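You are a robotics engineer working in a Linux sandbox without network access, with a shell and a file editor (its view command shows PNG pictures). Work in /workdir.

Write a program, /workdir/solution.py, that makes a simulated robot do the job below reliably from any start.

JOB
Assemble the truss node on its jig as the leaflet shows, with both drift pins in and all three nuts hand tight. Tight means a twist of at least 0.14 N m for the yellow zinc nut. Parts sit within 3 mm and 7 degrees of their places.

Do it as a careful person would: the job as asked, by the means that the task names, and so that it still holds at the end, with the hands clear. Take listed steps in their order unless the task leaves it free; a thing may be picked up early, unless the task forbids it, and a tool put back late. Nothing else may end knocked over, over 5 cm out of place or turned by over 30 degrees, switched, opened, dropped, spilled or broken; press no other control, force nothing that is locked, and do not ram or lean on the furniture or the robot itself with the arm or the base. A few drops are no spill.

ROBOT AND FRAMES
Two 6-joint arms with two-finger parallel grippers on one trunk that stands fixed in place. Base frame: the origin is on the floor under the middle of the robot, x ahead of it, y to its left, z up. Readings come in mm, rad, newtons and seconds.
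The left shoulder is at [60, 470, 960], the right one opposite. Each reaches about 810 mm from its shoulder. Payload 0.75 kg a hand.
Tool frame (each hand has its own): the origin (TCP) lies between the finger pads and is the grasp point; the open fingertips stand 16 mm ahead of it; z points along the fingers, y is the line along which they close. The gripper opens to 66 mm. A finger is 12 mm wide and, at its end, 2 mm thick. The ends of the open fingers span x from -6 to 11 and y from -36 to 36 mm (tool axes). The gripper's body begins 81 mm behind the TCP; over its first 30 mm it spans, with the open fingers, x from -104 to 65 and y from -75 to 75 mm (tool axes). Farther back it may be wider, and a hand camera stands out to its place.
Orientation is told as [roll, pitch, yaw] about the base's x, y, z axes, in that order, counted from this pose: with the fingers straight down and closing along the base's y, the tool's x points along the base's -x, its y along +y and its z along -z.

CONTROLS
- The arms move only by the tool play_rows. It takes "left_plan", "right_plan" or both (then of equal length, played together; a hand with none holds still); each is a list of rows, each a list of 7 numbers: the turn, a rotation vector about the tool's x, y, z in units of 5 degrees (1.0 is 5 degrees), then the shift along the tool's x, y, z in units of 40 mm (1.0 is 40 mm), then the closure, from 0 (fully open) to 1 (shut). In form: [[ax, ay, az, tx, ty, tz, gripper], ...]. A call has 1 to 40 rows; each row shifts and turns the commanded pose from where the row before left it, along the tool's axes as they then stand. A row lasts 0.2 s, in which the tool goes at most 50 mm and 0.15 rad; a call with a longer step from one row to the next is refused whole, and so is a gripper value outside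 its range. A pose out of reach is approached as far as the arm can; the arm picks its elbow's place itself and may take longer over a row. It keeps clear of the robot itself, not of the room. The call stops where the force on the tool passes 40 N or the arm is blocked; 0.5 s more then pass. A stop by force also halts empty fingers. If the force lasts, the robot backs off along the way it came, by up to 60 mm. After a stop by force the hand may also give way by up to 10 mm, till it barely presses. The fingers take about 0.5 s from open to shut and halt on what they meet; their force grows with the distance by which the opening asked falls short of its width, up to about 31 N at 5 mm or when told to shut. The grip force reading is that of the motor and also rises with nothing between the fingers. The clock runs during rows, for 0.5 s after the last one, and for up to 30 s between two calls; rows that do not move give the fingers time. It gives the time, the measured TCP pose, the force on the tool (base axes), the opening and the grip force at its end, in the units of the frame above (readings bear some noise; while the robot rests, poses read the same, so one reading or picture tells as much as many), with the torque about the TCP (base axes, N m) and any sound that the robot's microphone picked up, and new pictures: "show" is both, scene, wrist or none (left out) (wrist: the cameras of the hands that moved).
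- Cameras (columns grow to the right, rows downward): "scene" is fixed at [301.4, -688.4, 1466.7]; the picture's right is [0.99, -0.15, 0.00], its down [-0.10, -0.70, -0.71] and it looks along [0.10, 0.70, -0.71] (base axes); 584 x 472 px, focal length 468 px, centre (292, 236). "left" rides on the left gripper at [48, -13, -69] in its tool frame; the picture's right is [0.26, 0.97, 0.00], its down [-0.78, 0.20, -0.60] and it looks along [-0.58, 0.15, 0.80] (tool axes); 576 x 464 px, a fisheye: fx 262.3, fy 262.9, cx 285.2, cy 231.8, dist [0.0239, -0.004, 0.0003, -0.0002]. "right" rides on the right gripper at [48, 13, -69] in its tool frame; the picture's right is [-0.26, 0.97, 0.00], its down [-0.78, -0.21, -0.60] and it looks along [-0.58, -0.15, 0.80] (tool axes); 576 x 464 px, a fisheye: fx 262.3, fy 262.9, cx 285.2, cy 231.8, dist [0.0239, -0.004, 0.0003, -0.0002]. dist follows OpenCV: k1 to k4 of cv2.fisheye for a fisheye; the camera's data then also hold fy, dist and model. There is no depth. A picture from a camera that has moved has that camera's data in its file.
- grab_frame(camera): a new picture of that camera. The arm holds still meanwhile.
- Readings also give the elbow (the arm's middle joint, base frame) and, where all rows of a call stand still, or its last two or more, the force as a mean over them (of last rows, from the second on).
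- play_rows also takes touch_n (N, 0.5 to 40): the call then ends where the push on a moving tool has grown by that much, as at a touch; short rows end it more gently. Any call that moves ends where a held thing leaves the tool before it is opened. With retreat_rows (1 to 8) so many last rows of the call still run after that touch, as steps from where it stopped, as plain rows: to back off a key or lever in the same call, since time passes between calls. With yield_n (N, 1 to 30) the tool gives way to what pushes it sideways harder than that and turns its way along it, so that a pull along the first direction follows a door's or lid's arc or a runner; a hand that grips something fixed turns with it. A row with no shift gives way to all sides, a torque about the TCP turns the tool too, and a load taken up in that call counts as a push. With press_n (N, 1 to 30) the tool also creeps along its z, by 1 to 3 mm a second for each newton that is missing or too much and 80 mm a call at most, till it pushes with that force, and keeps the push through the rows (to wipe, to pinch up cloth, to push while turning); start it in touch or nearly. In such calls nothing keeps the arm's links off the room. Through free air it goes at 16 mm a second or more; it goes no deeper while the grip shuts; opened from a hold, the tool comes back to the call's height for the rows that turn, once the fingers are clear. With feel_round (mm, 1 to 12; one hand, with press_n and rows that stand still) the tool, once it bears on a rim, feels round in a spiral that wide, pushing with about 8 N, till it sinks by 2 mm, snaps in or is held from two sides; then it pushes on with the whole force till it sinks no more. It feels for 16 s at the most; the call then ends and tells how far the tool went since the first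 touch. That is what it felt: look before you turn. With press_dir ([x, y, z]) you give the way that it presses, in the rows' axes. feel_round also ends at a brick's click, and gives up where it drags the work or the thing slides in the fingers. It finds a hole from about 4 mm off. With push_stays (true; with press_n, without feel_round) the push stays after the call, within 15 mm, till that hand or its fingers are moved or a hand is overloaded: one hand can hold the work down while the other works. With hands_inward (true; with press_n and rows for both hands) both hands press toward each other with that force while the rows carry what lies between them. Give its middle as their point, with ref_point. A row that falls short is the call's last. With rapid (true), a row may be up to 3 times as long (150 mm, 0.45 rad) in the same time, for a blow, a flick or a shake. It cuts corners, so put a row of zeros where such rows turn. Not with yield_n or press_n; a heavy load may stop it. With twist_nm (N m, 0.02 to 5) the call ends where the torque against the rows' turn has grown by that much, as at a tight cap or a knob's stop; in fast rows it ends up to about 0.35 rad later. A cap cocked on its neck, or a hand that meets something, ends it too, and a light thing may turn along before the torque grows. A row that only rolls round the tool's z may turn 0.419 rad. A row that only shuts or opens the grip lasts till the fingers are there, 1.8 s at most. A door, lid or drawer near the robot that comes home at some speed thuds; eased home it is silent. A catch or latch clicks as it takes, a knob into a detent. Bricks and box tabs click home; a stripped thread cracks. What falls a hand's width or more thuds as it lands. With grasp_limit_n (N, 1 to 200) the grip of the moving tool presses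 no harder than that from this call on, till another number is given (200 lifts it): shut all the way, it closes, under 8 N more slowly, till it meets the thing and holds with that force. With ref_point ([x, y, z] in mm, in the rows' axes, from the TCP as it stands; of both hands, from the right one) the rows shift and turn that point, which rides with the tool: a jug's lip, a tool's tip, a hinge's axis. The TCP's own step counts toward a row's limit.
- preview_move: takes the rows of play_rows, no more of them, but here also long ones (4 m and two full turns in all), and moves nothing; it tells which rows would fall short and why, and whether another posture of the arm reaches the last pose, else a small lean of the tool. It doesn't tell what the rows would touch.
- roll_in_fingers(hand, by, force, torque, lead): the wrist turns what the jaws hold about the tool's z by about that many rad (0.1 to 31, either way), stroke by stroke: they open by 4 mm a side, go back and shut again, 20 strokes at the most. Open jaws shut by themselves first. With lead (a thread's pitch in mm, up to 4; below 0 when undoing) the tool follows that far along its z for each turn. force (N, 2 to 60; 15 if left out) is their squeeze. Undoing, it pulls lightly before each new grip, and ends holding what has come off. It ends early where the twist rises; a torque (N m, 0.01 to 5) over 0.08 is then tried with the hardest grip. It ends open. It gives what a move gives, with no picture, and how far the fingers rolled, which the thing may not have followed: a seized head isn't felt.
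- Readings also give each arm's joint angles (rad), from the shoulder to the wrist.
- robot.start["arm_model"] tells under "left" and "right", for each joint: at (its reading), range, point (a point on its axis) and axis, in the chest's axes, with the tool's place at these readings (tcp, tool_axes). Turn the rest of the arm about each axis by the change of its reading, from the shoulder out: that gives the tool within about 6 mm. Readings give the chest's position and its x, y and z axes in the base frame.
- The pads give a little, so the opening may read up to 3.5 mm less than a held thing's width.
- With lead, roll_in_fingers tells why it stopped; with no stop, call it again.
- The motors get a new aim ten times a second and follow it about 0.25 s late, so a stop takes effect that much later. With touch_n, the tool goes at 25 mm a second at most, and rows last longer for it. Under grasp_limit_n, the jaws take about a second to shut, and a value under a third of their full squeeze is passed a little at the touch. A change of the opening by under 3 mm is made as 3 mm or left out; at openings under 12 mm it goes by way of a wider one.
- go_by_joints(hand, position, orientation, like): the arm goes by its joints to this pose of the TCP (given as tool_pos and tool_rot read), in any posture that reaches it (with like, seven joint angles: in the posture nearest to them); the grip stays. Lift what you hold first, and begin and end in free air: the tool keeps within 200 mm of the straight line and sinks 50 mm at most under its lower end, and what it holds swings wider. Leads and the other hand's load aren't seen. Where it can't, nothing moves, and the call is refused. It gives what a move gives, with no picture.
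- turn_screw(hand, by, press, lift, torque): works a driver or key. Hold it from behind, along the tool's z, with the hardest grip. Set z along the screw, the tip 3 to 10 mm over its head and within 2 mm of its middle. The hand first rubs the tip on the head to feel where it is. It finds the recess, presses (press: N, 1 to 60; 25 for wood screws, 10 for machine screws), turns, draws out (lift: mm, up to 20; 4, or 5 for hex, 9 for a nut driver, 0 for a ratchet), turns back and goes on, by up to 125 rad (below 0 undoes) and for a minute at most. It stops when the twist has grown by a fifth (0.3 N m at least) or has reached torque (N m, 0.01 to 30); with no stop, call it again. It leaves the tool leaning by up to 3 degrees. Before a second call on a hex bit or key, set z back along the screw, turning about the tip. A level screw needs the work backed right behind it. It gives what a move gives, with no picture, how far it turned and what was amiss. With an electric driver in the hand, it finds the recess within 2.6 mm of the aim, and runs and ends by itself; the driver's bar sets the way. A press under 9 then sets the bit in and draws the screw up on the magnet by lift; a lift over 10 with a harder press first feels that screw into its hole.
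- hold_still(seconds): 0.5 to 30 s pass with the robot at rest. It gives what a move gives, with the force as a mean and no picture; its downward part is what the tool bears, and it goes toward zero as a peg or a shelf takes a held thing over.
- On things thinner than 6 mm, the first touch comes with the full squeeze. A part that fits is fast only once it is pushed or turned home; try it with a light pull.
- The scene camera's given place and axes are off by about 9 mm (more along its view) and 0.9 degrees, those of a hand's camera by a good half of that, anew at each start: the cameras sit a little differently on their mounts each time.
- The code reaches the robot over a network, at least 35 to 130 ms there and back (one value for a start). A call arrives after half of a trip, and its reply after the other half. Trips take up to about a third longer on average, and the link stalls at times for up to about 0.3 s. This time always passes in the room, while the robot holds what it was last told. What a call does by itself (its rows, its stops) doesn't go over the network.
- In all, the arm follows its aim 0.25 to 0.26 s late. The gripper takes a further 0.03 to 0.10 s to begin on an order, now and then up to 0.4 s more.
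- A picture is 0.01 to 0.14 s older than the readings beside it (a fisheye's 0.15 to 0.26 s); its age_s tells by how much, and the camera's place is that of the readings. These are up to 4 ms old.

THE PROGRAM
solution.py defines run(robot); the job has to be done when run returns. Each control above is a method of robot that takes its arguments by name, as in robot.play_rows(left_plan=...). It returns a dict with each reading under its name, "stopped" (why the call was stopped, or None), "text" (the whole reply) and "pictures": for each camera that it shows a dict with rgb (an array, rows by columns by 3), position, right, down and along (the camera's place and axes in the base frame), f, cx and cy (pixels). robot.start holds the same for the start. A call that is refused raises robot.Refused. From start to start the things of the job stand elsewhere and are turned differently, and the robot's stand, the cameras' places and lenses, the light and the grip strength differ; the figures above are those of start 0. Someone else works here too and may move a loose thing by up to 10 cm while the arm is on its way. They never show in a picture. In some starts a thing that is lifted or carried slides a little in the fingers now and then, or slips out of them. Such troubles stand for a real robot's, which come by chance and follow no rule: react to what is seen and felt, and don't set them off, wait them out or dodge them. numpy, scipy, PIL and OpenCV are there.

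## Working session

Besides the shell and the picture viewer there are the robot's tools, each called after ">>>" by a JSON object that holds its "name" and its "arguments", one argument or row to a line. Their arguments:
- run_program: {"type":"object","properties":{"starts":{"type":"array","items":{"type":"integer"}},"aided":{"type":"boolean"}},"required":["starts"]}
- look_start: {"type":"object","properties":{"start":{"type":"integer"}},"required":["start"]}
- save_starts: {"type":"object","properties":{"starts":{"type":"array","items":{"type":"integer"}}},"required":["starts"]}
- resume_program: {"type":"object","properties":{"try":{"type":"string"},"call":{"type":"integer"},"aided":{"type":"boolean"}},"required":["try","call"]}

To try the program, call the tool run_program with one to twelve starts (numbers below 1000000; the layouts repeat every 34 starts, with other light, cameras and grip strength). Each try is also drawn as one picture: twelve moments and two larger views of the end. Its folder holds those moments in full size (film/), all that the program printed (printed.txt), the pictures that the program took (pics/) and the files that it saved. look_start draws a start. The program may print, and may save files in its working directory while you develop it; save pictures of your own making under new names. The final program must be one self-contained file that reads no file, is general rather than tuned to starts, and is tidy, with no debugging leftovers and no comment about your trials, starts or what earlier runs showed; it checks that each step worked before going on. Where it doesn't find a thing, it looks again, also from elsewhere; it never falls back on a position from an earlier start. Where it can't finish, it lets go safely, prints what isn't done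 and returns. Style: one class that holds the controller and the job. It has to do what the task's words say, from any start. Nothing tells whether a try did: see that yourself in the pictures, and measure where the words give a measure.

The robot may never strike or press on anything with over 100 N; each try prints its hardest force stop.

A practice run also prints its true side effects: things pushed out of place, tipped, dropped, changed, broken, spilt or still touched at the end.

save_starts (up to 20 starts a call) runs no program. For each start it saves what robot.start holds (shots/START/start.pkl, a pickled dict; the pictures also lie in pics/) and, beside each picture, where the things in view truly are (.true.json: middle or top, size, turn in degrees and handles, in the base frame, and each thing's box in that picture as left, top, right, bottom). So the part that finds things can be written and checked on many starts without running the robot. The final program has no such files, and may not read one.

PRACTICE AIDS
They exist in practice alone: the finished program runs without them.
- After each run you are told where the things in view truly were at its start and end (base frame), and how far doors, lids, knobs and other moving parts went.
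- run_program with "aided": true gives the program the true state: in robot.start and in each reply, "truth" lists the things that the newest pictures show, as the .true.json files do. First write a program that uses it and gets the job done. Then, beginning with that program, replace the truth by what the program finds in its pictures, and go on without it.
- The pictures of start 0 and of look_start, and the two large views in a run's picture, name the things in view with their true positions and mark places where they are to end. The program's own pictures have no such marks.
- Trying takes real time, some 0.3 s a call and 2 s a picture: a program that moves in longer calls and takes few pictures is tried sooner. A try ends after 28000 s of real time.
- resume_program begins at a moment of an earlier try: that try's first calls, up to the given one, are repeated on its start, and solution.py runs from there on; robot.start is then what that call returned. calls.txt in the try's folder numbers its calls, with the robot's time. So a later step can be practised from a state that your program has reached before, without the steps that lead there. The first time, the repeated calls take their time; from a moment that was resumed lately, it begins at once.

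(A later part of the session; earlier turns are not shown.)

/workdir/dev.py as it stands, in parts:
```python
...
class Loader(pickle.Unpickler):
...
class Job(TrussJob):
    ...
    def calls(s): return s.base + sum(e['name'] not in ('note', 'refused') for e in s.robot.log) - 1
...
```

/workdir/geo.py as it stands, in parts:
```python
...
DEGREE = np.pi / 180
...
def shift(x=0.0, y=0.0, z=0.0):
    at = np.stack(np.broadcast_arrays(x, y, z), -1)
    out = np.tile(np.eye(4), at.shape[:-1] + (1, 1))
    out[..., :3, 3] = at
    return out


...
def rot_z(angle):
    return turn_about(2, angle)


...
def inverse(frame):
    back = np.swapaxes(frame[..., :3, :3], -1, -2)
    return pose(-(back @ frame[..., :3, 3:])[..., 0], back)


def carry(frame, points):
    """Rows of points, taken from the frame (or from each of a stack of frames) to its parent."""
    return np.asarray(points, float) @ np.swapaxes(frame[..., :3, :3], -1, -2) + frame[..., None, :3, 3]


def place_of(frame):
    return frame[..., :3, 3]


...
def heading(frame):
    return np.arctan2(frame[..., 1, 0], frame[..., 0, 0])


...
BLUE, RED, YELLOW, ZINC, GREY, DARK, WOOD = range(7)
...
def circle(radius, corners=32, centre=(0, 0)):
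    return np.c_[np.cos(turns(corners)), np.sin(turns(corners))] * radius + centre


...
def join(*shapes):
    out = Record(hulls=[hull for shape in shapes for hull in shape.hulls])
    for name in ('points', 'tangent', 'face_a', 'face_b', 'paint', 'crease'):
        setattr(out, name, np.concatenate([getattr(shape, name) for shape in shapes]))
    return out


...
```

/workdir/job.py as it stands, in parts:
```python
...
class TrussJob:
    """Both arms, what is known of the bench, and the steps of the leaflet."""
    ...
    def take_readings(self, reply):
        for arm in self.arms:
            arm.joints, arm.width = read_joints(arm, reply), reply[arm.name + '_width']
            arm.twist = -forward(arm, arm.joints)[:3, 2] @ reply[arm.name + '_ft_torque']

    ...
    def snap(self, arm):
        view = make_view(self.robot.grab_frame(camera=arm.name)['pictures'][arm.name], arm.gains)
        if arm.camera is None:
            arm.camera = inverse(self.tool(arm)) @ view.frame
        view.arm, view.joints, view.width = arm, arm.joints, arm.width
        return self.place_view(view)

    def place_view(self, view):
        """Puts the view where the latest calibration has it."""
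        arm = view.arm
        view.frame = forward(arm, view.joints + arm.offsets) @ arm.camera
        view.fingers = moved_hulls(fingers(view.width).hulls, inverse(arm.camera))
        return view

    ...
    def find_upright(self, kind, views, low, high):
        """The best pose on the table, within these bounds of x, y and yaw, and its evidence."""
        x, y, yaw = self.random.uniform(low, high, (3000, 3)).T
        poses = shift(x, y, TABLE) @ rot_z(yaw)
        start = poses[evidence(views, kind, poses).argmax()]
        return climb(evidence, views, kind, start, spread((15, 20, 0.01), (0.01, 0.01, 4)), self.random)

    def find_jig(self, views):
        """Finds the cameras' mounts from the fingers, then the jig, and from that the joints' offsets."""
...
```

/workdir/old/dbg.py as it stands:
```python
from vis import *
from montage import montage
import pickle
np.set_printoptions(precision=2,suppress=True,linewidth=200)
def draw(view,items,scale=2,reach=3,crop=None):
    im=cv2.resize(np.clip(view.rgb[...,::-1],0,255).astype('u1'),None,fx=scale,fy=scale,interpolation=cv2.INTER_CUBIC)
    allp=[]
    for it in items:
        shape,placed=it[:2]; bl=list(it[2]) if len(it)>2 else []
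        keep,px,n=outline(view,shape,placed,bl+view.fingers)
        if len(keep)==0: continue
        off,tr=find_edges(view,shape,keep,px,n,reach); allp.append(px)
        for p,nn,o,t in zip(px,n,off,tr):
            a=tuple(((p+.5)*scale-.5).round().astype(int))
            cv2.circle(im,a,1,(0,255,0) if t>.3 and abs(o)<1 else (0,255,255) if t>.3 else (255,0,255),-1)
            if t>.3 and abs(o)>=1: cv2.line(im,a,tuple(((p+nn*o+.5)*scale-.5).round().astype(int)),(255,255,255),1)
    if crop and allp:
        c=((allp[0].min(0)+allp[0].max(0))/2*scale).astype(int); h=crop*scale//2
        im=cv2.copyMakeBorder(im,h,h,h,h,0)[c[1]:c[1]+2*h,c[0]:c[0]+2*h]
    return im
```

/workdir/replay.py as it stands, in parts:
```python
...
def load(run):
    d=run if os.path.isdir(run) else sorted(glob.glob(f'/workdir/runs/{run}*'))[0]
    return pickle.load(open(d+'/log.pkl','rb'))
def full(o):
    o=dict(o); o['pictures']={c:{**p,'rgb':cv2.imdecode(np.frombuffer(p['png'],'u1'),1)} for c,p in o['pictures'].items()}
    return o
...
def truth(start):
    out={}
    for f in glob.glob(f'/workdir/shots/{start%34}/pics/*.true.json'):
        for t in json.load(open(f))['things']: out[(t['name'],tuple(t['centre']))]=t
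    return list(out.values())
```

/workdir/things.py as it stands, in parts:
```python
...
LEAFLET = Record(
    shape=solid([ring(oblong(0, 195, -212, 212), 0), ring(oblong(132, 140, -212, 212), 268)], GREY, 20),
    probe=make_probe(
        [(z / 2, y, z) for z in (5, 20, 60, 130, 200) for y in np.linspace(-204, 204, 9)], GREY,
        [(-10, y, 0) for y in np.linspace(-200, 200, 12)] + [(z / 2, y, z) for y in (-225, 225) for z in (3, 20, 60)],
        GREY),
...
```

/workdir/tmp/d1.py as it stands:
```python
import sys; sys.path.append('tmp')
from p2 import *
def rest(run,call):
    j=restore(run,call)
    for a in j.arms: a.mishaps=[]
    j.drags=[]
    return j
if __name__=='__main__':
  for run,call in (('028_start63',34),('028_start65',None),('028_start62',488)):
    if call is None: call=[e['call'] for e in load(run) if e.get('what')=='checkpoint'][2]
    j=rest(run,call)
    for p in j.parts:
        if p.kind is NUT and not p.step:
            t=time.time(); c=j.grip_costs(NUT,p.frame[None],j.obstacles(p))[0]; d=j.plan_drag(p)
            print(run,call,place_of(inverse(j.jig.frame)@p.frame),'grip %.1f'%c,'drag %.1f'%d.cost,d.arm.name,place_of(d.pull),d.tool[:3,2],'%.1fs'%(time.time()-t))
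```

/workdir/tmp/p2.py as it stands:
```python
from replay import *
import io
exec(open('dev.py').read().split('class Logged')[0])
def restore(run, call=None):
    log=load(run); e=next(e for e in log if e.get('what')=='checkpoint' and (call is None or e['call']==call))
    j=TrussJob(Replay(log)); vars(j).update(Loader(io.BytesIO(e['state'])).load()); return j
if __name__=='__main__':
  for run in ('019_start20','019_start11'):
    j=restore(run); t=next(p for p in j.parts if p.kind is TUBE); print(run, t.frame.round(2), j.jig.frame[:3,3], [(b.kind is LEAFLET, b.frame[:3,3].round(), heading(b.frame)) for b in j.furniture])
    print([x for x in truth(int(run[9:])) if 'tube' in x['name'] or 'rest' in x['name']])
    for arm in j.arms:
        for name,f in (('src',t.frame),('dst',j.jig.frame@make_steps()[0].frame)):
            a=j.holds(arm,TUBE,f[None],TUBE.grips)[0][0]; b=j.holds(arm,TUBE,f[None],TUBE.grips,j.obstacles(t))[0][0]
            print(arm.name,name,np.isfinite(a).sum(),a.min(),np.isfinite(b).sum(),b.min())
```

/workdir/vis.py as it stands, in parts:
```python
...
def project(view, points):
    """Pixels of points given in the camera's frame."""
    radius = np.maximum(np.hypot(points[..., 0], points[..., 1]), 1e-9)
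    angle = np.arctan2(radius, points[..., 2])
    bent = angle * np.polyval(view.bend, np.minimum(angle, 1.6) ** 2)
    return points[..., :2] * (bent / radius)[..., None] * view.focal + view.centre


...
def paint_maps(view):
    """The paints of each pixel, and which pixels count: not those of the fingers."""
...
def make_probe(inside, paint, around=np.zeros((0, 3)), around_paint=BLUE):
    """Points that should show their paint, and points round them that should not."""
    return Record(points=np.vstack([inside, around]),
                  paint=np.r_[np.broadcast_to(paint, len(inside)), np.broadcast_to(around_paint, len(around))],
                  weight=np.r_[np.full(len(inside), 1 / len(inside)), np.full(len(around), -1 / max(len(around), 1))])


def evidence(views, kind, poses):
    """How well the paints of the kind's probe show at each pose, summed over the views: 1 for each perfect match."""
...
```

```bash
cd /workdir && cat > tmp/g2.py <<'EOF'
import sys; sys.path.append('tmp')
from d1 import *
import pickle,glob
s=pickle.load(open(glob.glob('shots/*/start.pkl')[0],'rb'))
for jt in s['arm_model']['right']['joints'] if isinstance(s['arm_model']['right'],dict) and 'joints' in s['arm_model']['right'] else [s['arm_model']['right']]: print(jt)
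print([ (x['name'],x.get('middle') or x.get('top'),x.get('size'),x.get('turn')) for x in truth(18)])
EOF
python tmp/g2.py
```

```text
{'at': [0.87895, 0.13317, 0.0, 1.40726, 0.00122, 1.6167, 0.87406], 'range': [[-3.05433, 3.05433], [-1.81514, 1.22173], [0.0, 0.0], [0.03491, 3.10669], [-3.05433, 3.05433], [-1.8326, 2.19911], [-3.05433, 3.05433]], 'point': [[60.0, -470.0, -48.1], [60.0, -470.0, 0.0], [60.0, -470.0, 0.0], [123.1, -393.9, 289.4], [250.6, -239.9, 295.5], [314.4, -163.0, 298.5], [313.2, -164.1, 193.8]], 'axis': [[0.0, 0.0, 1.0], [-0.7701, 0.638, 0.0], [0.0, 0.0, 0.0], [-0.7701, 0.638, 0.0], [0.6377, 0.7697, 0.0304], [-0.7701, 0.6379, 0.0012], [-0.0108, -0.0112, -0.9999]], 'slides': [False, False, False, False, False, False, False], 'tcp': [312.3, -165.2, 98.8], 'tool_axes': [[-0.9999, -0.0041, 0.01], [-0.0042, 0.9999, -0.0111], [-0.01, -0.0112, -0.9999]]}
[('long flat brace', None, [170.0, 40.0, 8.0], None), ('short flat brace', None, [140.0, 40.0, 8.0], None), ('tube strut', None, [40.0, 160.0, 34.0], None), ('drift pin', None, [13.0, 13.0, 85.0], None), ('drift pin', None, [13.0, 13.0, 85.0], None), ('large washer', None, [28.0, 28.0, 3.0], None), ('large washer', None, [28.0, 28.0, 3.0], None), ('large washer', None, [28.0, 28.0, 3.0], None), ('yellow zinc nut', None, [19.0, 22.0, 10.0], None), ('yellow zinc nut', None, [19.0, 22.0, 10.0], None), ('yellow zinc nut', None, [19.0, 22.0, 10.0], None), ('fixings holder', None, [170.0, 225.0, 40.0], None), ('brace rest', None, [200.0, 250.0, 21.0], None)]
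```

View /workdir/runs/050_start290/film/00_0s.png

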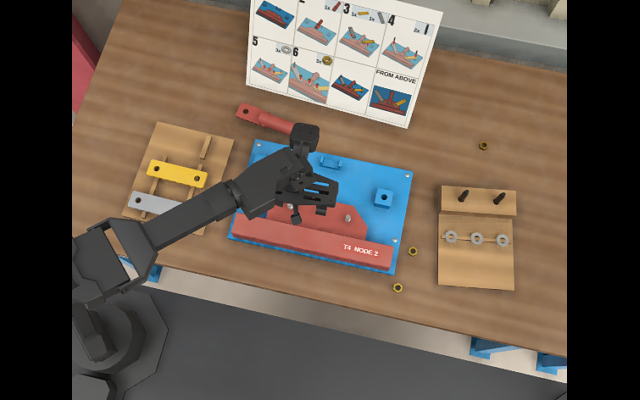

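```bash
cd /workdir && cat > tmp/g3.py <<'EOF'
import sys; sys.path.append('tmp')
from d1 import *
import glob,os,collections
res=collections.defaultdict(list)
for d in sorted(glob.glob('runs/0[3-5]*_start*')):
    run=os.path.basename(d)
    try:
        log=load(run); cps=[e for e in log if e.get('what')=='checkpoint']
        e=cps[1]; st=Loader(io.BytesIO(e['state'])).load()
    except Exception as ex: continue
    if not st.get('jig'): continue
    n=int(run.split('start')[1].split('_')[0]); lf=st.get('leaflet') or next((b for b in st['furniture'] if b.kind is LEAFLET),None)
    g=inverse(st['jig'].frame)@lf.frame if lf else None
    res[n%34].append('-' if g is None else '(%.0f %.0f %.0f)'%(g[0,3],g[1,3],heading(g)/DEGREE))
for k in sorted(res): print(k,' '.join(res[k]))
EOF
python tmp/g3.py
```

```text
0 (321 -16 3) (320 34 2)
1 (335 66 3) (337 14 6) (334 66 2)
2 (295 -79 -1) (292 -78 -1) (291 -85 0) (291 -85 0)
3 (307 -12 -2) (306 -12 -2) (309 -12 -1)
4 (364 -35 -4) (362 -35 -2) (363 -35 -5)
5 (317 -71 15) (315 -71 14) (317 -72 14) (317 -72 14)
6 (346 -20 -4) (340 -122 -3) (339 -122 -4)
7 (299 -68 12) (304 -67 12)
8 (342 -104 -8) (339 -101 -9) (343 -105 -9)
9 (302 -111 12) (292 -60 10) (292 -60 10) (292 -60 10) (294 -63 10) (296 -69 12)
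10 (338 35 4) (337 36 3) (335 36 3)
11 (336 11 -3) (338 63 -4) (338 63 -4)
12 (305 76 -2) (307 23 0) (305 22 0)
13 (314 12 -1) (312 15 -2) (312 15 -2)
14 (336 58 -6) (338 61 -7) (340 60 -7)
15 (343 -125 4) (340 -121 4) (340 -124 4)
16 (352 72 2) (352 72 1) (352 72 1)
17 (299 93 4) (296 94 6) (301 94 5)
18 (347 39 -4) (346 -53 -5) (333 -160 -3)
19 (322 -98 -6) (333 -47 -9) (324 -99 -6)
20 (345 9 -8) (338 -42 -8)
21 (349 -56 -6) (350 -55 -7) (349 -56 -6)
22 (261 -2 0) (259 -1 0) (260 -3 -1)
23 (332 -11 -5) (331 -10 -5) (332 -11 -6)
24 (316 82 8) (317 82 8) (317 82 8)
25 (359 -3 -1) (359 -3 0)
26 (303 40 13) (299 88 12) (297 89 12) (297 89 12)
27 (284 -75 7) (274 -71 6) (282 -75 7) (287 -123 8)
28 (366 46 -0) (370 161 -3) (369 55 -2) (369 55 -2) (368 57 -2)
29 (364 -69 -3) (363 -68 -3) (363 -68 -3) (363 -68 -3) (364 -70 -3) (365 -69 -2) (365 -69 -3) (365 -70 -3)
30 (303 75 -16) (303 77 -17) (300 74 -16)
31 (330 31 10) (322 87 7) (324 86 6) (340 -17 10) (326 86 6)
32 (318 -122 0) (316 -120 -0)
33 (336 -48 -0) (337 -48 -0) (338 -50 1)
```

```bash
cd /workdir && cat vis.py
```

```text
from geo import *


# ---------------------------------------------------------------- pictures

def make_view(picture, gains=1):
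    """A fisheye picture with its lens and the camera's pose as the robot gives it."""
    axes = Rotation.from_matrix(np.array([picture['right'], picture['down'], picture['along']]).T).as_matrix()
    return Record(rgb=cv2.GaussianBlur(picture['rgb'].astype(np.float32), (0, 0), 0.7) * gains,
                  centre=np.array([picture['cx'], picture['cy']]), focal=np.array([picture['f'], picture['fy']]),
                  bend=np.r_[picture['dist'][::-1], 1], frame=pose(picture['position'], axes),
                  fingers=[], paints=None, open=None)


def project(view, points):
    """Pixels of points given in the camera's frame."""
    radius = np.maximum(np.hypot(points[..., 0], points[..., 1]), 1e-9)
    angle = np.arctan2(radius, points[..., 2])
    bent = angle * np.polyval(view.bend, np.minimum(angle, 1.6) ** 2)
    return points[..., :2] * (bent / radius)[..., None] * view.focal + view.centre


def rays(view, pixels):
    """Directions of pixels in the camera's frame."""
    flat = (np.asarray(pixels, float) - view.centre) / view.focal
    angle = bent = length(flat)[..., None]
    for _ in range(5):
        angle = bent / np.polyval(view.bend, angle ** 2)
    return np.concatenate([unit(flat) * np.sin(angle), np.cos(angle)], -1)


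def sample(image, pixels):
    pixels = np.asarray(pixels, np.float32)
    return cv2.remap(image, pixels[..., 0], pixels[..., 1], cv2.INTER_LINEAR, borderMode=cv2.BORDER_REPLICATE)


def in_picture(view, pixels, border=4):
    height, width = view.rgb.shape[:2]
    inside = ((pixels > border) & (pixels < (width - 1 - border, height - 1 - border))).all(-1)
    return inside & (length(pixels - view.centre) < 283 - border)


def paints(rgb):
    """How much each colour looks like each paint, from 0 to 1, along a new last axis."""
    logs, bright = np.log(rgb + 4), rgb.max(-1)
    red, blue = logs[..., 0] - logs[..., 1], logs[..., 2] - logs[..., 1]
    brassy = -blue - 0.8 * np.maximum(red, -0.15)
    return np.stack([
        ramp(blue - red, 0.3, 0.6) * ramp(blue, 0.0, 0.12) * ramp(bright, 35, 55),
        ramp(red + 0.6 * blue, 0.2, 0.34) * ramp(bright, 40, 60),
        ramp(brassy, 0.33, 0.5) * ramp(bright, 70, 100),
        np.maximum(ramp(brassy, 0.22, 0.42), ramp(-blue, 0.55, 0.7)) * ramp(bright, 25, 40),
        ramp(np.hypot(red - 0.03, blue + 0.03), 0.27, 0.15) * ramp(bright, 45, 70),
        1 - ramp(bright, 50, 85),
        ramp(np.hypot(red - 0.26, 0.7 * (blue + 0.35)), 0.22, 0.14) * ramp(bright, 45, 70)], -1)


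def uncovered(view, hulls, margin):
    """Which pixels lie within the lens's rim and show none of these hulls, given in the camera's frame."""
    height, width = view.rgb.shape[:2]
    pixels = np.stack(np.meshgrid(np.arange(1.5, width, 4), np.arange(1.5, height, 4)), -1)
    behind = hidden(np.zeros(3), 2000 * rays(view, pixels.reshape(-1, 2)), hulls, margin)
    free = in_picture(view, pixels, 3) & ~behind.reshape(pixels.shape[:2])
    return cv2.resize(free.astype(np.float32), (width, height)) > 0.9


def paint_maps(view):
    """The paints of each pixel, and which pixels count: not those of the fingers."""
    if view.paints is None:
        view.paints = paints(view.rgb)
    if view.open is None:
        view.open = uncovered(view, view.fingers, 1.0)
    return view.paints, view.open


def pixels_at(view, points):
    """Rows and columns of those of the points, given in the base frame, that fall on pixels which count."""
    pixels = project(view, carry(inverse(view.frame), points))
    columns, rows = np.round(pixels[in_picture(view, pixels, 12)]).astype(int).T
    free = paint_maps(view)[1][rows, columns]
    return rows[free], columns[free]


def colours_at(view, points, paint):
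    """The colours of those of the points that show this paint."""
    pixels = pixels_at(view, points)
    return view.rgb[pixels][view.paints[pixels][:, paint] > 0.5]


def paint_share(views, points, paint):
    """The share of the points that show this paint, or about a half if the views show few of them."""
    values = np.concatenate([paint_maps(view)[0][pixels_at(view, points)][:, paint] for view in views])
    return (values.sum() + 1) / (len(values) + 2)


def without(view, hulls, margin=2.0):
    """A copy of the view in which the pixels of these hulls, given in the base frame, don't count."""
    free = paint_maps(view)[1] & uncovered(view, moved_hulls(hulls, inverse(view.frame)), margin)
    return Record(**{**vars(view), 'open': free})


# ---------------------------------------------------------------- finding things by their paint

def make_probe(inside, paint, around=np.zeros((0, 3)), around_paint=BLUE):
    """Points that should show their paint, and points round them that should not."""
    return Record(points=np.vstack([inside, around]),
                  paint=np.r_[np.broadcast_to(paint, len(inside)), np.broadcast_to(around_paint, len(around))],
                  weight=np.r_[np.full(len(inside), 1 / len(inside)), np.full(len(around), -1 / max(len(around), 1))])


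def evidence(views, kind, poses):
    """How well the paints of the kind's probe show at each pose, summed over the views: 1 for each perfect match."""
    total, probe = np.zeros(len(poses)), kind.probe
    for view in views:
        maps, free = paint_maps(view)
        pixels = project(view, carry(inverse(view.frame) @ poses, probe.points))
        columns, rows = (np.clip(pixels[..., i] + 0.5, 0, free.shape[1 - i] - 1).astype(int) for i in (0, 1))
        value = (maps[rows, columns, probe.paint] - 0.2 * (probe.weight > 0)) * free[rows, columns]
        total += value @ probe.weight / 0.8
    return total


def overlap(views, kind, poses):
    """For each pose: the pixels within the kind's silhouette that show its paint, less those that don't."""
    total = np.zeros(len(poses))
    for view in views:
        maps, free = paint_maps(view)
        corners = [project(view, carry(inverse(view.frame) @ poses, hull.corners)) for hull in kind.shape.hulls]
        low = np.clip(np.hstack(corners).min((0, 1)), 0, np.array(free.shape[::-1]) - 1).astype(int)
        high = np.maximum(np.hstack(corners).max((0, 1)).astype(int), low) + 1
        window = np.s_[low[1]:high[1], low[0]:high[0]]
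        gain = (2 * maps[window][..., kind.paint] - 1) * free[window]
        for index, pieces in enumerate(zip(*(np.round(piece - low).astype(np.int32) for piece in corners))):
            mask = np.zeros(gain.shape, np.uint8)
            for piece in pieces:
                cv2.fillConvexPoly(mask, cv2.convexHull(piece), 1)
            total[index] += cv2.mean(gain, mask)[0] * cv2.countNonZero(mask)
    return total


def climb(rate, views, kind, start, doubt, random, rounds=6, count=150):
    """The pose near the start that rates best, by evidence or by overlap, and its rating."""
    best, score = start, rate(views, kind, start[None])[0]
    for _ in range(rounds):
        twists = random.normal(size=(count, 6)) @ np.linalg.cholesky(doubt).T
        scores = rate(views, kind, start @ from_twist(twists))
        leaders = np.argsort(-scores)[:count // 8]
        if scores[leaders[0]] > score:
            best, score = start @ from_twist(twists[leaders[0]]), scores[leaders[0]]
        start = start @ from_twist(twists[leaders].mean(0))
        doubt = 0.25 * doubt + 0.75 * twists[leaders].T @ twists[leaders] / len(leaders)
    return best, score


def painted_spots(view, paint, low, high, area, count, random):
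    """Points between two heights behind each patch of this paint that could be part of a thing of this area."""
    maps, free = paint_maps(view)
    _, _, stats, centres = cv2.connectedComponentsWithStats(((maps[..., paint] > 0.5) & free).astype(np.uint8))
    eye, sizes = place_of(view.frame), stats[1:, cv2.CC_STAT_AREA]
    dip = -(rays(view, centres[1:]) @ view.frame[2, :3])
    seen = sizes * ((eye[2] - low) / np.maximum(dip, 0.1) / view.focal[0]) ** 2
    patches = np.repeat(1 + np.flatnonzero((dip > 0.3) & (sizes >= 12) & (seen > area / 12) & (seen < 4 * area)), count)
    pixels = centres[patches] + stats[patches, 2:4] * random.normal(0, 0.12, (len(patches), 2))
    directions = rays(view, pixels) @ view.frame[:3, :3].T
    return eye + directions * ((random.uniform(low, high, len(patches)) - eye[2]) / directions[:, 2])[:, None]


# ---------------------------------------------------------------- fitting things to their edges

def outline(view, shape, placed, blockers=()):
    """The shape's edge points that the camera can see, their pixels and the outward normals in the picture."""
    eye = place_of(inverse(placed))
    sight = unit(eye - shape.points)
    front_a, front_b = (sight * shape.face_a).sum(1), (sight * shape.face_b).sum(1)
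    rim = (front_a > 0) != (front_b > 0)
    keep = np.flatnonzero(rim | shape.crease & (front_a > 0))
    points = carry(placed, shape.points[keep])
    pixels = project(view, points)
    seen = in_picture(view, pixels) & (points[:, 2] > 5)
    keep, points, pixels = keep[seen], points[seen], pixels[seen]
    seen = ~hidden(eye, shape.points[keep] + 0.3 * sight[keep], shape.hulls, -0.05)
    seen &= ~hidden(np.zeros(3), points * 0.99, blockers, 0.5)
    keep, points, pixels = keep[seen], points[seen], pixels[seen]
    ahead = project(view, points + 0.1 * shape.tangent[keep] @ placed[:3, :3].T) - pixels
    normals = unit(ahead[:, ::-1] * (1, -1))
    outward = np.where(rim[keep, None] & ~shape.crease[keep, None], shape.face_a[keep] + shape.face_b[keep],
                       np.where(front_a[keep, None] > 0, shape.face_b[keep], shape.face_a[keep]))
    outside = project(view, points + 0.1 * outward @ placed[:3, :3].T) - pixels
    return keep, pixels, normals * np.sign((outside * normals).sum(1))[:, None]


def edge_scores(view, shape, keep, pixels, normals, reach):
    """How well each half-pixel step along each normal looks like that edge."""
    steps = np.arange(-2 * reach - 5, 2 * reach + 6) * 0.5
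    line = pixels[:, None] + normals[:, None] * steps[:, None]
    side = normals[:, None, ::-1] * (1, -1)
    rgb = (sample(view.rgb, line + side) + sample(view.rgb, line) + sample(view.rgb, line - side)) / 3
    kinds = paints(rgb)
    own = np.take_along_axis(kinds, shape.paint[keep, None, None], 2)[..., 0]
    slope = length(rgb[:, 7:-3] - rgb[:, 3:-7])
    strength = slope / (slope + 12 + 0.1 * rgb[:, 5:-5].max(2))
    differs = np.where(shape.crease[keep, None], 1 - 0.4 * own[:, 10:],
                       (1 - own[:, 10:]) * (1 - 0.8 * kinds[:, 10:, DARK]))
    score = strength * own[:, :-10] * differs * in_picture(view, line[:, 5:-5], 2)
    return steps[5:-5], score, slope


def find_edges(view, shape, keep, pixels, normals, reach):
    """Distance along each normal to the best matching edge, and how far to trust it."""
    steps, score, slope = edge_scores(view, shape, keep, pixels, normals, reach + 1)
    peak = (slope[:, 1:-1] >= slope[:, :-2]) & (slope[:, 1:-1] > slope[:, 2:])
    score = score[:, 1:-1] * peak
    best = (score * np.exp(-0.5 * (steps[1:-1] / (0.8 * reach)) ** 2)).argmax(1)
    rows = np.arange(len(best))
    before, at, after = (slope[rows, best + i] for i in range(3))
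    offset = steps[best + 1] + 0.25 * (after - before) / np.maximum(2 * at - before - after, 1e-3)
    return np.clip(offset, -reach - 1, reach + 1), ramp(score[rows, best], 0.08, 0.45)


def edge_jacobian(view, placed, points, normals):
    """Change of each point's distance along its normal with a twist of the shape."""
    inside = carry(placed, points)
    base = project(view, inside)
    slope = np.stack([((project(view, inside + 0.01 * axis) - base) * normals).sum(1) * 100
                      for axis in placed[:3, :3].T], 1)
    return np.c_[slope, np.cross(points, slope)]


def track(view, shape, guess, doubt, blockers=(), reaches=(12, 8, 5, 3, 2), start=None):
    """Fits the shape's pose in the camera's frame to the picture's edges, from a guess with this covariance."""
    placed, prior = guess if start is None else start, np.linalg.inv(doubt)
    fit = Record(placed=guess, doubt=doubt, count=0.0, share=0.0, seen=0)
    for reach in reaches:
        keep, pixels, normals = outline(view, shape, placed, blockers)
        if len(keep) < 6:
            break
        offset, trust = find_edges(view, shape, keep, pixels, normals, reach)
        jacobian = edge_jacobian(view, placed, shape.points[keep], normals)
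        away, step = to_twist(inverse(placed) @ guess), np.zeros(6)
        for width in np.geomspace(reach, max(0.5, reach / 6), 5):
            weight = trust / (1 + ((offset - jacobian @ step) / width) ** 2) ** 2
            weight /= (width + 0.3) ** 2 * max(1, np.sqrt(weight.sum() / 25))
            after = np.linalg.inv((jacobian.T * weight) @ jacobian + prior)
            step = after @ ((jacobian.T * weight) @ offset + prior @ away)
        placed = placed @ from_twist(step)
        count = (trust * (np.abs(offset - jacobian @ step) < 1)).sum()
        fit = Record(placed=placed, doubt=after, count=count, share=count / len(keep), seen=len(keep))
    return fit


def absorb(doubt, slope, expected, guess, fit):
    """Kalman step of a state that moves a shape's pose by this slope: its change and its new covariance."""
    gain = doubt @ slope.T @ np.linalg.inv(expected)
    after = doubt - gain @ (expected - fit.doubt) @ gain.T
    return gain @ to_twist(inverse(guess) @ fit.placed), (after + after.T) / 2
```

```bash
cd /workdir && cat tmp/s2.py | head -50; cat replay.py; cat dbg.py
```

```text
"""offline survey test: s2.py run..."""
from replay import *
def survey(run):
    log=load(run); calls=[e for e in log if e['name']!='note']
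    class R:
        start=calls[0]['o']
        def grab_frame(s,camera): return s.o
    r=R(); j=TrussJob(r); views=[]
    for i,e in enumerate(calls):
        if e['name']=='grab_frame' and len(views)<8:
            j.take_readings(calls[i-1]['o']); r.o=full(e['o']); views.append(j.snap(j.arms[e['k']['camera']=='right']))
    assert j.find_jig(views)
    views=[j.place_view(v) for v in views]
    frame,score=j.find_upright(LEAFLET,views,(560,-300,-0.5),(850,300,0.5))
    if score>1: j.leaflet=Record(kind=LEAFLET,frame=frame); j.furniture.append(j.leaflet)
    j.find_parts(views,KINDS); return j,views
if __name__=='__main__':
  for run in sys.argv[1:]:
    t0=time.time(); j,views=survey(run); T=truth(int(run.split('start')[1])%34)
    def err(p):
        tt=np.array([t['centre'] for t in T if t['name']==NAMES[p.kind.name]]).reshape(-1,3); return length(tt-place_of(p.frame)).min(initial=999)
    bad=['%s%.0f/%.2f/%.0f°%s'%(p.kind.name,p.score,p.share,lean(p.frame)/DEGREE,place_of(p.frame).round()) for p in j.parts if err(p)>20]
    print(run,'%.0fs'%(time.time()-t0),len(j.furniture),'missing',[k.name for k in KINDS if j.missing(k)],'false',bad,'weakest %.0f'%min(p.score for p in j.parts if err(p)<=20),flush=True)
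from dbg import *
from job import *
def load(run):
    d=run if os.path.isdir(run) else sorted(glob.glob(f'/workdir/runs/{run}*'))[0]
    return pickle.load(open(d+'/log.pkl','rb'))
def full(o):
    o=dict(o); o['pictures']={c:{**p,'rgb':cv2.imdecode(np.frombuffer(p['png'],'u1'),1)} for c,p in o['pictures'].items()}
    return o
class End(BaseException): pass
class Replay:
    class Refused(Exception): pass
    def __init__(s,log,stop=None):
        s.calls=[e for e in log if e['name']!='note']; s.start=full(s.calls[0]['o']); s.i=0; s.stop=stop or len(s.calls)
    def note(s,*a,**k): pass
    def __getattr__(s,name):
        def call(**k):
            s.i+=1
            if s.i>=s.stop: raise End('end of log')
            e=s.calls[s.i]
            if e['name']!=name: raise End(f'diverged at {s.i}: {name} vs {e["name"]}')
            return full(e['o'])
        return call
NAMES={'tube strut':'tube strut','long brace':'long flat brace','short brace':'short flat brace','drift pin':'drift pin','washer':'large washer','nut':'yellow zinc nut'}
def truth(start):
    out={}
    for f in glob.glob(f'/workdir/shots/{start%34}/pics/*.true.json'):
        for t in json.load(open(f))['things']: out[(t['name'],tuple(t['centre']))]=t
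    return list(out.values())
from things import *
from montage import montage
import pickle, json, glob, os, sys, time
np.set_printoptions(precision=2,suppress=True,linewidth=200)
def draw(view,items,scale=2,reach=3,crop=None,gamma=1):
    im=cv2.resize(np.clip(255*(view.rgb[...,::-1]/255)**gamma,0,255).astype('u1'),None,fx=scale,fy=scale,interpolation=cv2.INTER_CUBIC)
    allp=[]
    for it in items:
        shape,placed=it[:2]; bl=list(it[2]) if len(it)>2 else view.fingers
        keep,px,n=outline(view,shape,placed,bl)
        if len(keep)==0: continue
        off,tr=find_edges(view,shape,keep,px,n,reach); allp.append(px)
        for p,nn,o,t in zip(px,n,off,tr):
            a=tuple(((p+.5)*scale-.5).round().astype(int))
            cv2.circle(im,a,1 if scale>1.2 else 0,(0,255,0) if t>.3 and abs(o)<1 else (0,255,255) if t>.3 else (255,0,255),-1)
    if crop:
        c=(np.clip(project(view,items[0][1][:3,3]),0,[575,463])*scale).astype(int); h=int(crop*scale//2)
        im=cv2.copyMakeBorder(im,h,h,h,h,0)[c[1]:c[1]+2*h,c[0]:c[0]+2*h]
    return im
```

```bash
cd /workdir && cat > tmp/l1.py <<'EOF'
from replay import *
def sviews(run):
    f='tmp/sv_%s.pkl'%run
    log=load(run); calls=[e for e in log if e['name']!='note']
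    class R:
        start=calls[0]['o']
        def grab_frame(s,camera): return s.o
    r=R(); j=TrussJob(r); views=[]
    for i,e in enumerate(calls):
        if e['name']=='grab_frame' and len(views)<8:
            j.take_readings(calls[i-1]['o']); r.o=full(e['o']); views.append(j.snap(j.arms[e['k']['camera']=='right']))
    assert j.find_jig(views)
    return j,[j.place_view(v) for v in views]
if __name__=='__main__':
    j,views=sviews('050_start290')
    frame,score=j.find_upright(LEAFLET,views,(560,-300,-0.5),(850,300,0.5)); print(place_of(frame),score)
    good=j.jig.frame@shift(345,0,0)@rot_z(-4*DEGREE)
    for y in range(-200,201,20):
        f=good@shift(y=y); print(y,np.round([evidence([v],LEAFLET,f[None])[0] for v in views],2),evidence(views,LEAFLET,f[None]).round(2))
    ims=[]
    for v in views:
        im=np.clip(v.rgb[...,::-1],0,255).astype('u1').copy()
        m=paint_maps(v)[0][...,GREY]>0.5; im[m]=im[m]*0.5+(127,0,0)
        for fr,c in ((frame,(0,0,255)),(good,(0,255,0))):
            for p in project(v,carry(inverse(v.frame)@fr,LEAFLET.probe.points)): cv2.circle(im,tuple(p.astype(int)),2,c,-1)
        ims.append(cv2.resize(im,None,fx=0.7,fy=0.7))
    cv2.imwrite('tmp/o.png',np.vstack([np.hstack(ims[:4]),np.hstack(ims[4:])]))
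EOF
python tmp/l1.py
```

```text
[717.96 158.25 740.  ] 2.8668734981161026
-200 [0.37 0.35 0.11 0.   0.33 0.36 0.03 0.03] [1.59]
-180 [0.3  0.5  0.08 0.   0.28 0.36 0.04 0.04] [1.6]
-160 [0.5  0.53 0.11 0.   0.51 0.5  0.05 0.02] [2.22]
-140 [0.31 0.45 0.11 0.   0.37 0.46 0.02 0.  ] [1.72]
-120 [0.38 0.46 0.06 0.   0.58 0.43 0.05 0.  ] [1.95]
-100 [ 0.41  0.47  0.11 -0.14  0.58  0.53  0.02  0.  ] [1.97]
-80 [ 0.63  0.47  0.08 -0.06  0.57  0.49  0.04  0.  ] [2.23]
-60 [ 0.65  0.44  0.04 -0.06  0.61  0.57  0.07  0.  ] [2.33]
-40 [ 0.59  0.37  0.04 -0.02  0.53  0.46  0.02  0.  ] [1.99]
-20 [0.61 0.32 0.02 0.06 0.55 0.44 0.05 0.  ] [2.05]
0 [0.63 0.31 0.16 0.02 0.58 0.5  0.03 0.  ] [2.24]
20 [0.54 0.3  0.03 0.06 0.58 0.46 0.06 0.  ] [2.03]
40 [0.56 0.46 0.38 0.31 0.51 0.49 0.02 0.  ] [2.72]
60 [ 0.54  0.34  0.18  0.22  0.31  0.29 -0.09  0.  ] [1.79]
80 [ 0.4   0.24  0.18  0.31  0.37  0.24 -0.09  0.  ] [1.64]
100 [ 0.38  0.19  0.23  0.31  0.34  0.25 -0.14  0.  ] [1.56]
120 [ 0.29  0.15  0.14  0.35  0.27  0.21 -0.07  0.  ] [1.33]
140 [0.21 0.06 0.18 0.34 0.16 0.09 0.   0.  ] [1.05]
160 [0.23 0.03 0.19 0.29 0.18 0.12 0.   0.  ] [1.03]
180 [ 0.15 -0.04  0.22  0.35  0.1  -0.01  0.    0.  ] [0.77]
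200 [ 0.18 -0.03  0.34  0.37  0.1   0.08  0.    0.  ] [1.04]
```

View /workdir/tmp/o.png

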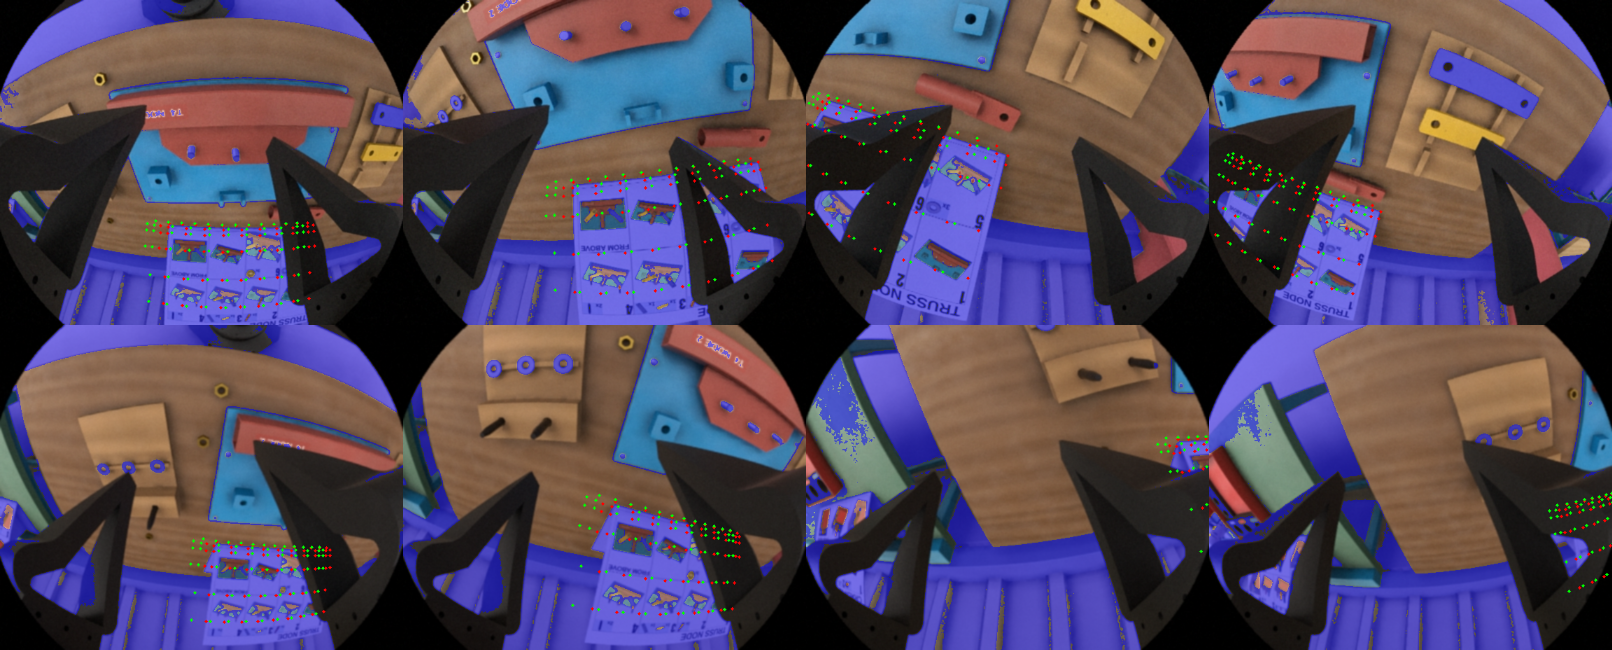

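```bash
cd /workdir && cat > tmp/l2.py <<'EOF'
import sys; sys.path.append('tmp')
from l1 import *
import collections
P={'old':LEAFLET.probe,
 'a':make_probe([(z/2,y,z) for z in (4,9) for y in np.linspace(-204,204,35)]+[(z/2,y,z) for z in range(20,200,15) for y in (-206,206)],GREY,
     [(-10,y,0) for y in np.linspace(-200,200,12)]+[(z/2,y,z) for y in (-260,-240,-222,222,240,260) for z in (3,20,40)],GREY)}
runs=[os.path.basename(d) for d in sorted(glob.glob('runs/04[2-6]_start*')+glob.glob('runs/050_start*'))]
runs=runs[int(sys.argv[1])::2]
for run in runs:
    try: j,views=sviews(run)
    except Exception as e: continue
    out=[]
    for k,p in P.items():
        LEAFLET.probe=p; r=[]
        for _ in range(3):
            f,s=j.find_upright(LEAFLET,views,(560,-300,-0.5),(850,300,0.5)); g=inverse(j.jig.frame)@f
            r.append('(%.0f %.0f %.0f %.1f)'%(g[0,3],g[1,3],heading(g)/DEGREE,s))
        out.append(k+' '+' '.join(r))
    print(int(run.split('start')[1])%34,' | '.join(out),flush=True)
EOF
(python tmp/l2.py 0 > tmp/l2a.txt & python tmp/l2.py 1 > tmp/l2b.txt; wait); cat tmp/l2a.txt tmp/l2b.txt | sort -n
```

```text
0 old (320 34 3 3.2) (322 34 2 3.2) (319 35 2 3.2) | a (320 35 2 4.0) (320 38 1 4.0) (320 37 2 4.0)
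1 old (334 66 2 3.3) (333 66 1 3.3) (334 65 2 3.3) | a (334 70 2 3.8) (334 70 2 3.8) (334 71 2 3.8)
2 old (292 -85 -0 3.2) (291 -85 -0 3.3) (291 -85 -0 3.2) | a (289 -83 -0 3.7) (290 -84 0 3.7) (290 -84 0 3.7)
3 old (308 -12 -1 3.6) (308 -12 -1 3.6) (308 -12 -1 3.5) | a (306 -9 -0 4.1) (308 -9 -1 4.2) (308 -7 -1 4.2)
4 old (363 -35 -4 3.4) (363 -36 -4 3.4) (363 -35 -5 3.4) | a (359 -36 -3 3.9) (358 -36 -3 3.9) (357 -37 -3 3.9)
5 old (313 -69 13 3.3) (315 -71 14 3.3) (315 -71 14 3.3) | a (315 -73 15 3.9) (316 -72 14 3.9) (315 -73 14 3.9)
6 old (339 -122 -4 3.2) (340 -124 -3 3.1) (339 -122 -4 3.2) | a (341 -119 -3 3.5) (341 -118 -3 3.5) (341 -119 -2 3.5)
7 old (304 -67 12 3.7) (301 -67 11 3.7) (291 -16 10 3.3) | a (300 -60 11 4.2) (299 -63 11 4.2) (300 -60 11 4.2)
8 old (343 -105 -9 3.4) (342 -104 -9 3.4) (349 -52 -10 3.3) | a (344 -103 -7 3.7) (345 -104 -7 3.7) (346 -103 -7 3.7)
9 old (293 -62 11 3.3) (292 -61 10 3.4) (297 -63 9 3.4) | a (293 -58 10 3.8) (291 -60 10 3.8) (294 -56 9 3.8)
9 old (294 -63 10 3.5) (293 -62 9 3.4) (294 -63 9 3.5) | a (294 -60 10 4.0) (294 -58 10 4.0) (293 -56 9 4.0)
10 old (336 37 3 3.8) (335 37 3 3.8) (331 38 3 3.7) | a (336 30 5 4.5) (334 35 5 4.5) (335 35 5 4.5)
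11 old (336 12 -4 3.7) (336 12 -4 3.7) (336 12 -4 3.7) | a (337 12 -3 4.0) (339 11 -3 4.0) (337 13 -4 4.0)
12 old (305 23 -1 3.4) (305 23 -1 3.4) (307 22 0 3.4) | a (304 21 1 4.0) (304 21 1 4.0) (305 18 2 4.0)
12 old (307 23 -1 3.5) (306 23 -0 3.5) (304 24 -2 3.5) | a (306 20 2 4.1) (305 20 2 4.1) (305 21 1 4.0)
13 old (310 -90 1 3.2) (310 -89 1 3.2) (311 15 -2 3.4) | a (313 14 0 3.9) (312 -87 1 3.0) (313 14 0 3.9)
13 old (312 15 -2 3.4) (310 14 -2 3.3) (312 10 -1 3.2) | a (312 -82 1 3.1) (314 11 -0 4.1) (312 -83 1 3.1)
14 old (336 58 -6 3.5) (339 61 -7 3.5) (339 58 -7 3.6) | a (338 58 -6 4.1) (338 57 -6 4.1) (338 58 -6 4.1)
14 old (339 60 -7 3.5) (339 60 -7 3.5) (338 58 -6 3.4) | a (342 55 -6 4.0) (339 59 -7 4.0) (340 56 -7 4.0)
15 old (338 -73 4 2.8) (342 -123 4 3.0) (345 -126 4 3.0) | a (343 -117 4 3.1) (344 -117 4 3.1) (343 -117 4 3.1)
15 old (342 -125 4 3.5) (343 -126 4 3.5) (342 -124 4 3.5) | a (342 -122 6 4.0) (341 -122 6 4.0) (341 -122 6 4.0)
15 old (343 -125 4 3.4) (343 -125 4 3.4) (336 -71 3 3.0) | a (338 -121 6 3.6) (341 -123 6 3.6) (338 -121 6 3.6)
16 old (350 74 2 3.5) (351 74 1 3.5) (354 72 2 3.5) | a (350 72 2 4.0) (350 72 2 4.0) (351 70 2 4.0)
16 old (351 71 1 3.5) (352 72 1 3.5) (353 -28 5 2.6) | a (351 70 2 3.8) (352 71 2 3.8) (349 71 3 3.8)
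17 old (296 94 6 3.1) (309 -8 8 2.8) (305 37 6 2.8) | a (298 93 5 3.8) (298 93 5 3.8) (298 93 5 3.8)
17 old (301 94 5 3.3) (299 95 3 3.3) (311 -8 8 2.9) | a (299 92 6 3.8) (300 92 6 3.8) (301 92 6 3.8)
18 old (344 -52 -6 2.7) (337 -159 -2 2.3) (353 49 -5 3.0) | a (351 43 -4 3.2) (350 43 -4 3.2) (352 42 -3 3.3)
18 old (352 38 -4 2.9) (343 -62 -2 2.5) (350 39 -3 2.8) | a (351 41 -3 3.3) (350 43 -4 3.3) (352 41 -3 3.3)
19 old (324 -99 -6 3.4) (332 -46 -9 3.3) (326 -98 -8 3.5) | a (326 -101 -6 3.9) (326 -101 -6 3.9) (327 -101 -6 3.9)
19 old (333 -46 -9 3.1) (329 -99 -7 3.2) (333 -46 -9 3.1) | a (327 -95 -6 3.5) (322 -101 -7 3.5) (327 -94 -7 3.5)
20 old (338 -41 -8 2.8) (344 11 -8 2.8) (343 12 -8 2.8) | a (334 -94 -4 3.3) (328 -94 -6 3.3) (328 -94 -6 3.3)
20 old (344 10 -9 2.9) (341 12 -7 2.9) (344 11 -8 3.0) | a (344 15 -8 2.8) (331 -94 -6 3.7) (331 -93 -6 3.7)
21 old (349 -55 -6 3.5) (349 -21 -5 3.0) (350 -55 -6 3.4) | a (351 -51 -5 3.9) (348 -56 -5 3.9) (351 -51 -5 3.9)
21 old (352 -56 -6 3.3) (352 -57 -6 3.3) (351 -57 -6 3.3) | a (347 -52 -5 4.0) (347 -53 -5 4.1) (347 -59 -4 4.1)
22 old (259 -2 -1 3.2) (260 -1 0 3.1) (260 -3 -0 3.2) | a (259 -1 -0 3.7) (261 2 0 3.7) (260 -2 -0 3.7)
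22 old (261 -2 -0 3.4) (262 -4 -0 3.4) (261 -2 -1 3.4) | a (260 -3 -0 4.0) (261 -2 -0 4.0) (261 -3 0 4.0)
23 old (330 -11 -6 3.4) (332 -11 -6 3.5) (332 -11 -6 3.5) | a (334 -14 -5 3.9) (334 -15 -5 3.9) (336 -15 -4 3.9)
23 old (331 -10 -5 3.6) (331 -12 -5 3.5) (336 41 -6 3.0) | a (329 -14 -5 4.0) (332 -14 -4 4.0) (330 -14 -5 4.0)
24 old (315 83 8 3.3) (315 83 8 3.3) (325 32 8 2.7) | a (313 82 10 4.0) (313 82 9 4.0) (313 82 9 4.0)
25 old (359 -3 0 3.5) (358 -4 -0 3.5) (359 -3 0 3.5) | a (357 0 1 3.9) (358 0 1 3.9) (358 -0 1 3.9)
26 old (296 90 11 3.1) (295 90 11 3.2) (295 90 11 3.2) | a (295 93 12 3.9) (295 93 12 3.9) (295 93 12 3.9)
27 old (282 -75 7 3.3) (282 -75 7 3.3) (282 -75 7 3.3) | a (282 -70 7 3.5) (282 -70 7 3.5) (282 -72 8 3.5)
28 old (368 58 -3 3.4) (371 54 -1 3.4) (367 58 -2 3.4) | a (367 51 -0 3.7) (368 52 0 3.7) (368 52 -0 3.7)
29 old (365 -70 -3 3.3) (362 -69 -1 3.3) (366 -70 -3 3.4) | a (362 -68 -1 3.8) (361 -68 -2 3.9) (361 -68 -2 3.9)
30 old (303 75 -17 3.1) (303 76 -16 3.1) (303 75 -16 3.1) | a (303 73 -17 3.7) (300 73 -16 3.7) (299 76 -18 3.7)
31 old (329 87 8 3.3) (324 88 6 3.4) (324 88 6 3.4) | a (326 91 6 3.7) (326 91 7 3.8) (325 91 7 3.7)
32 old (316 -120 -0 2.9) (315 -120 0 2.9) (315 -120 0 2.9) | a (317 -115 2 3.5) (319 -116 1 3.5) (319 -115 1 3.5)
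33 old (338 -50 1 3.4) (338 -50 1 3.4) (338 -50 1 3.4) | a (340 -48 1 3.9) (340 -48 0 3.9) (338 -47 1 3.9)
```

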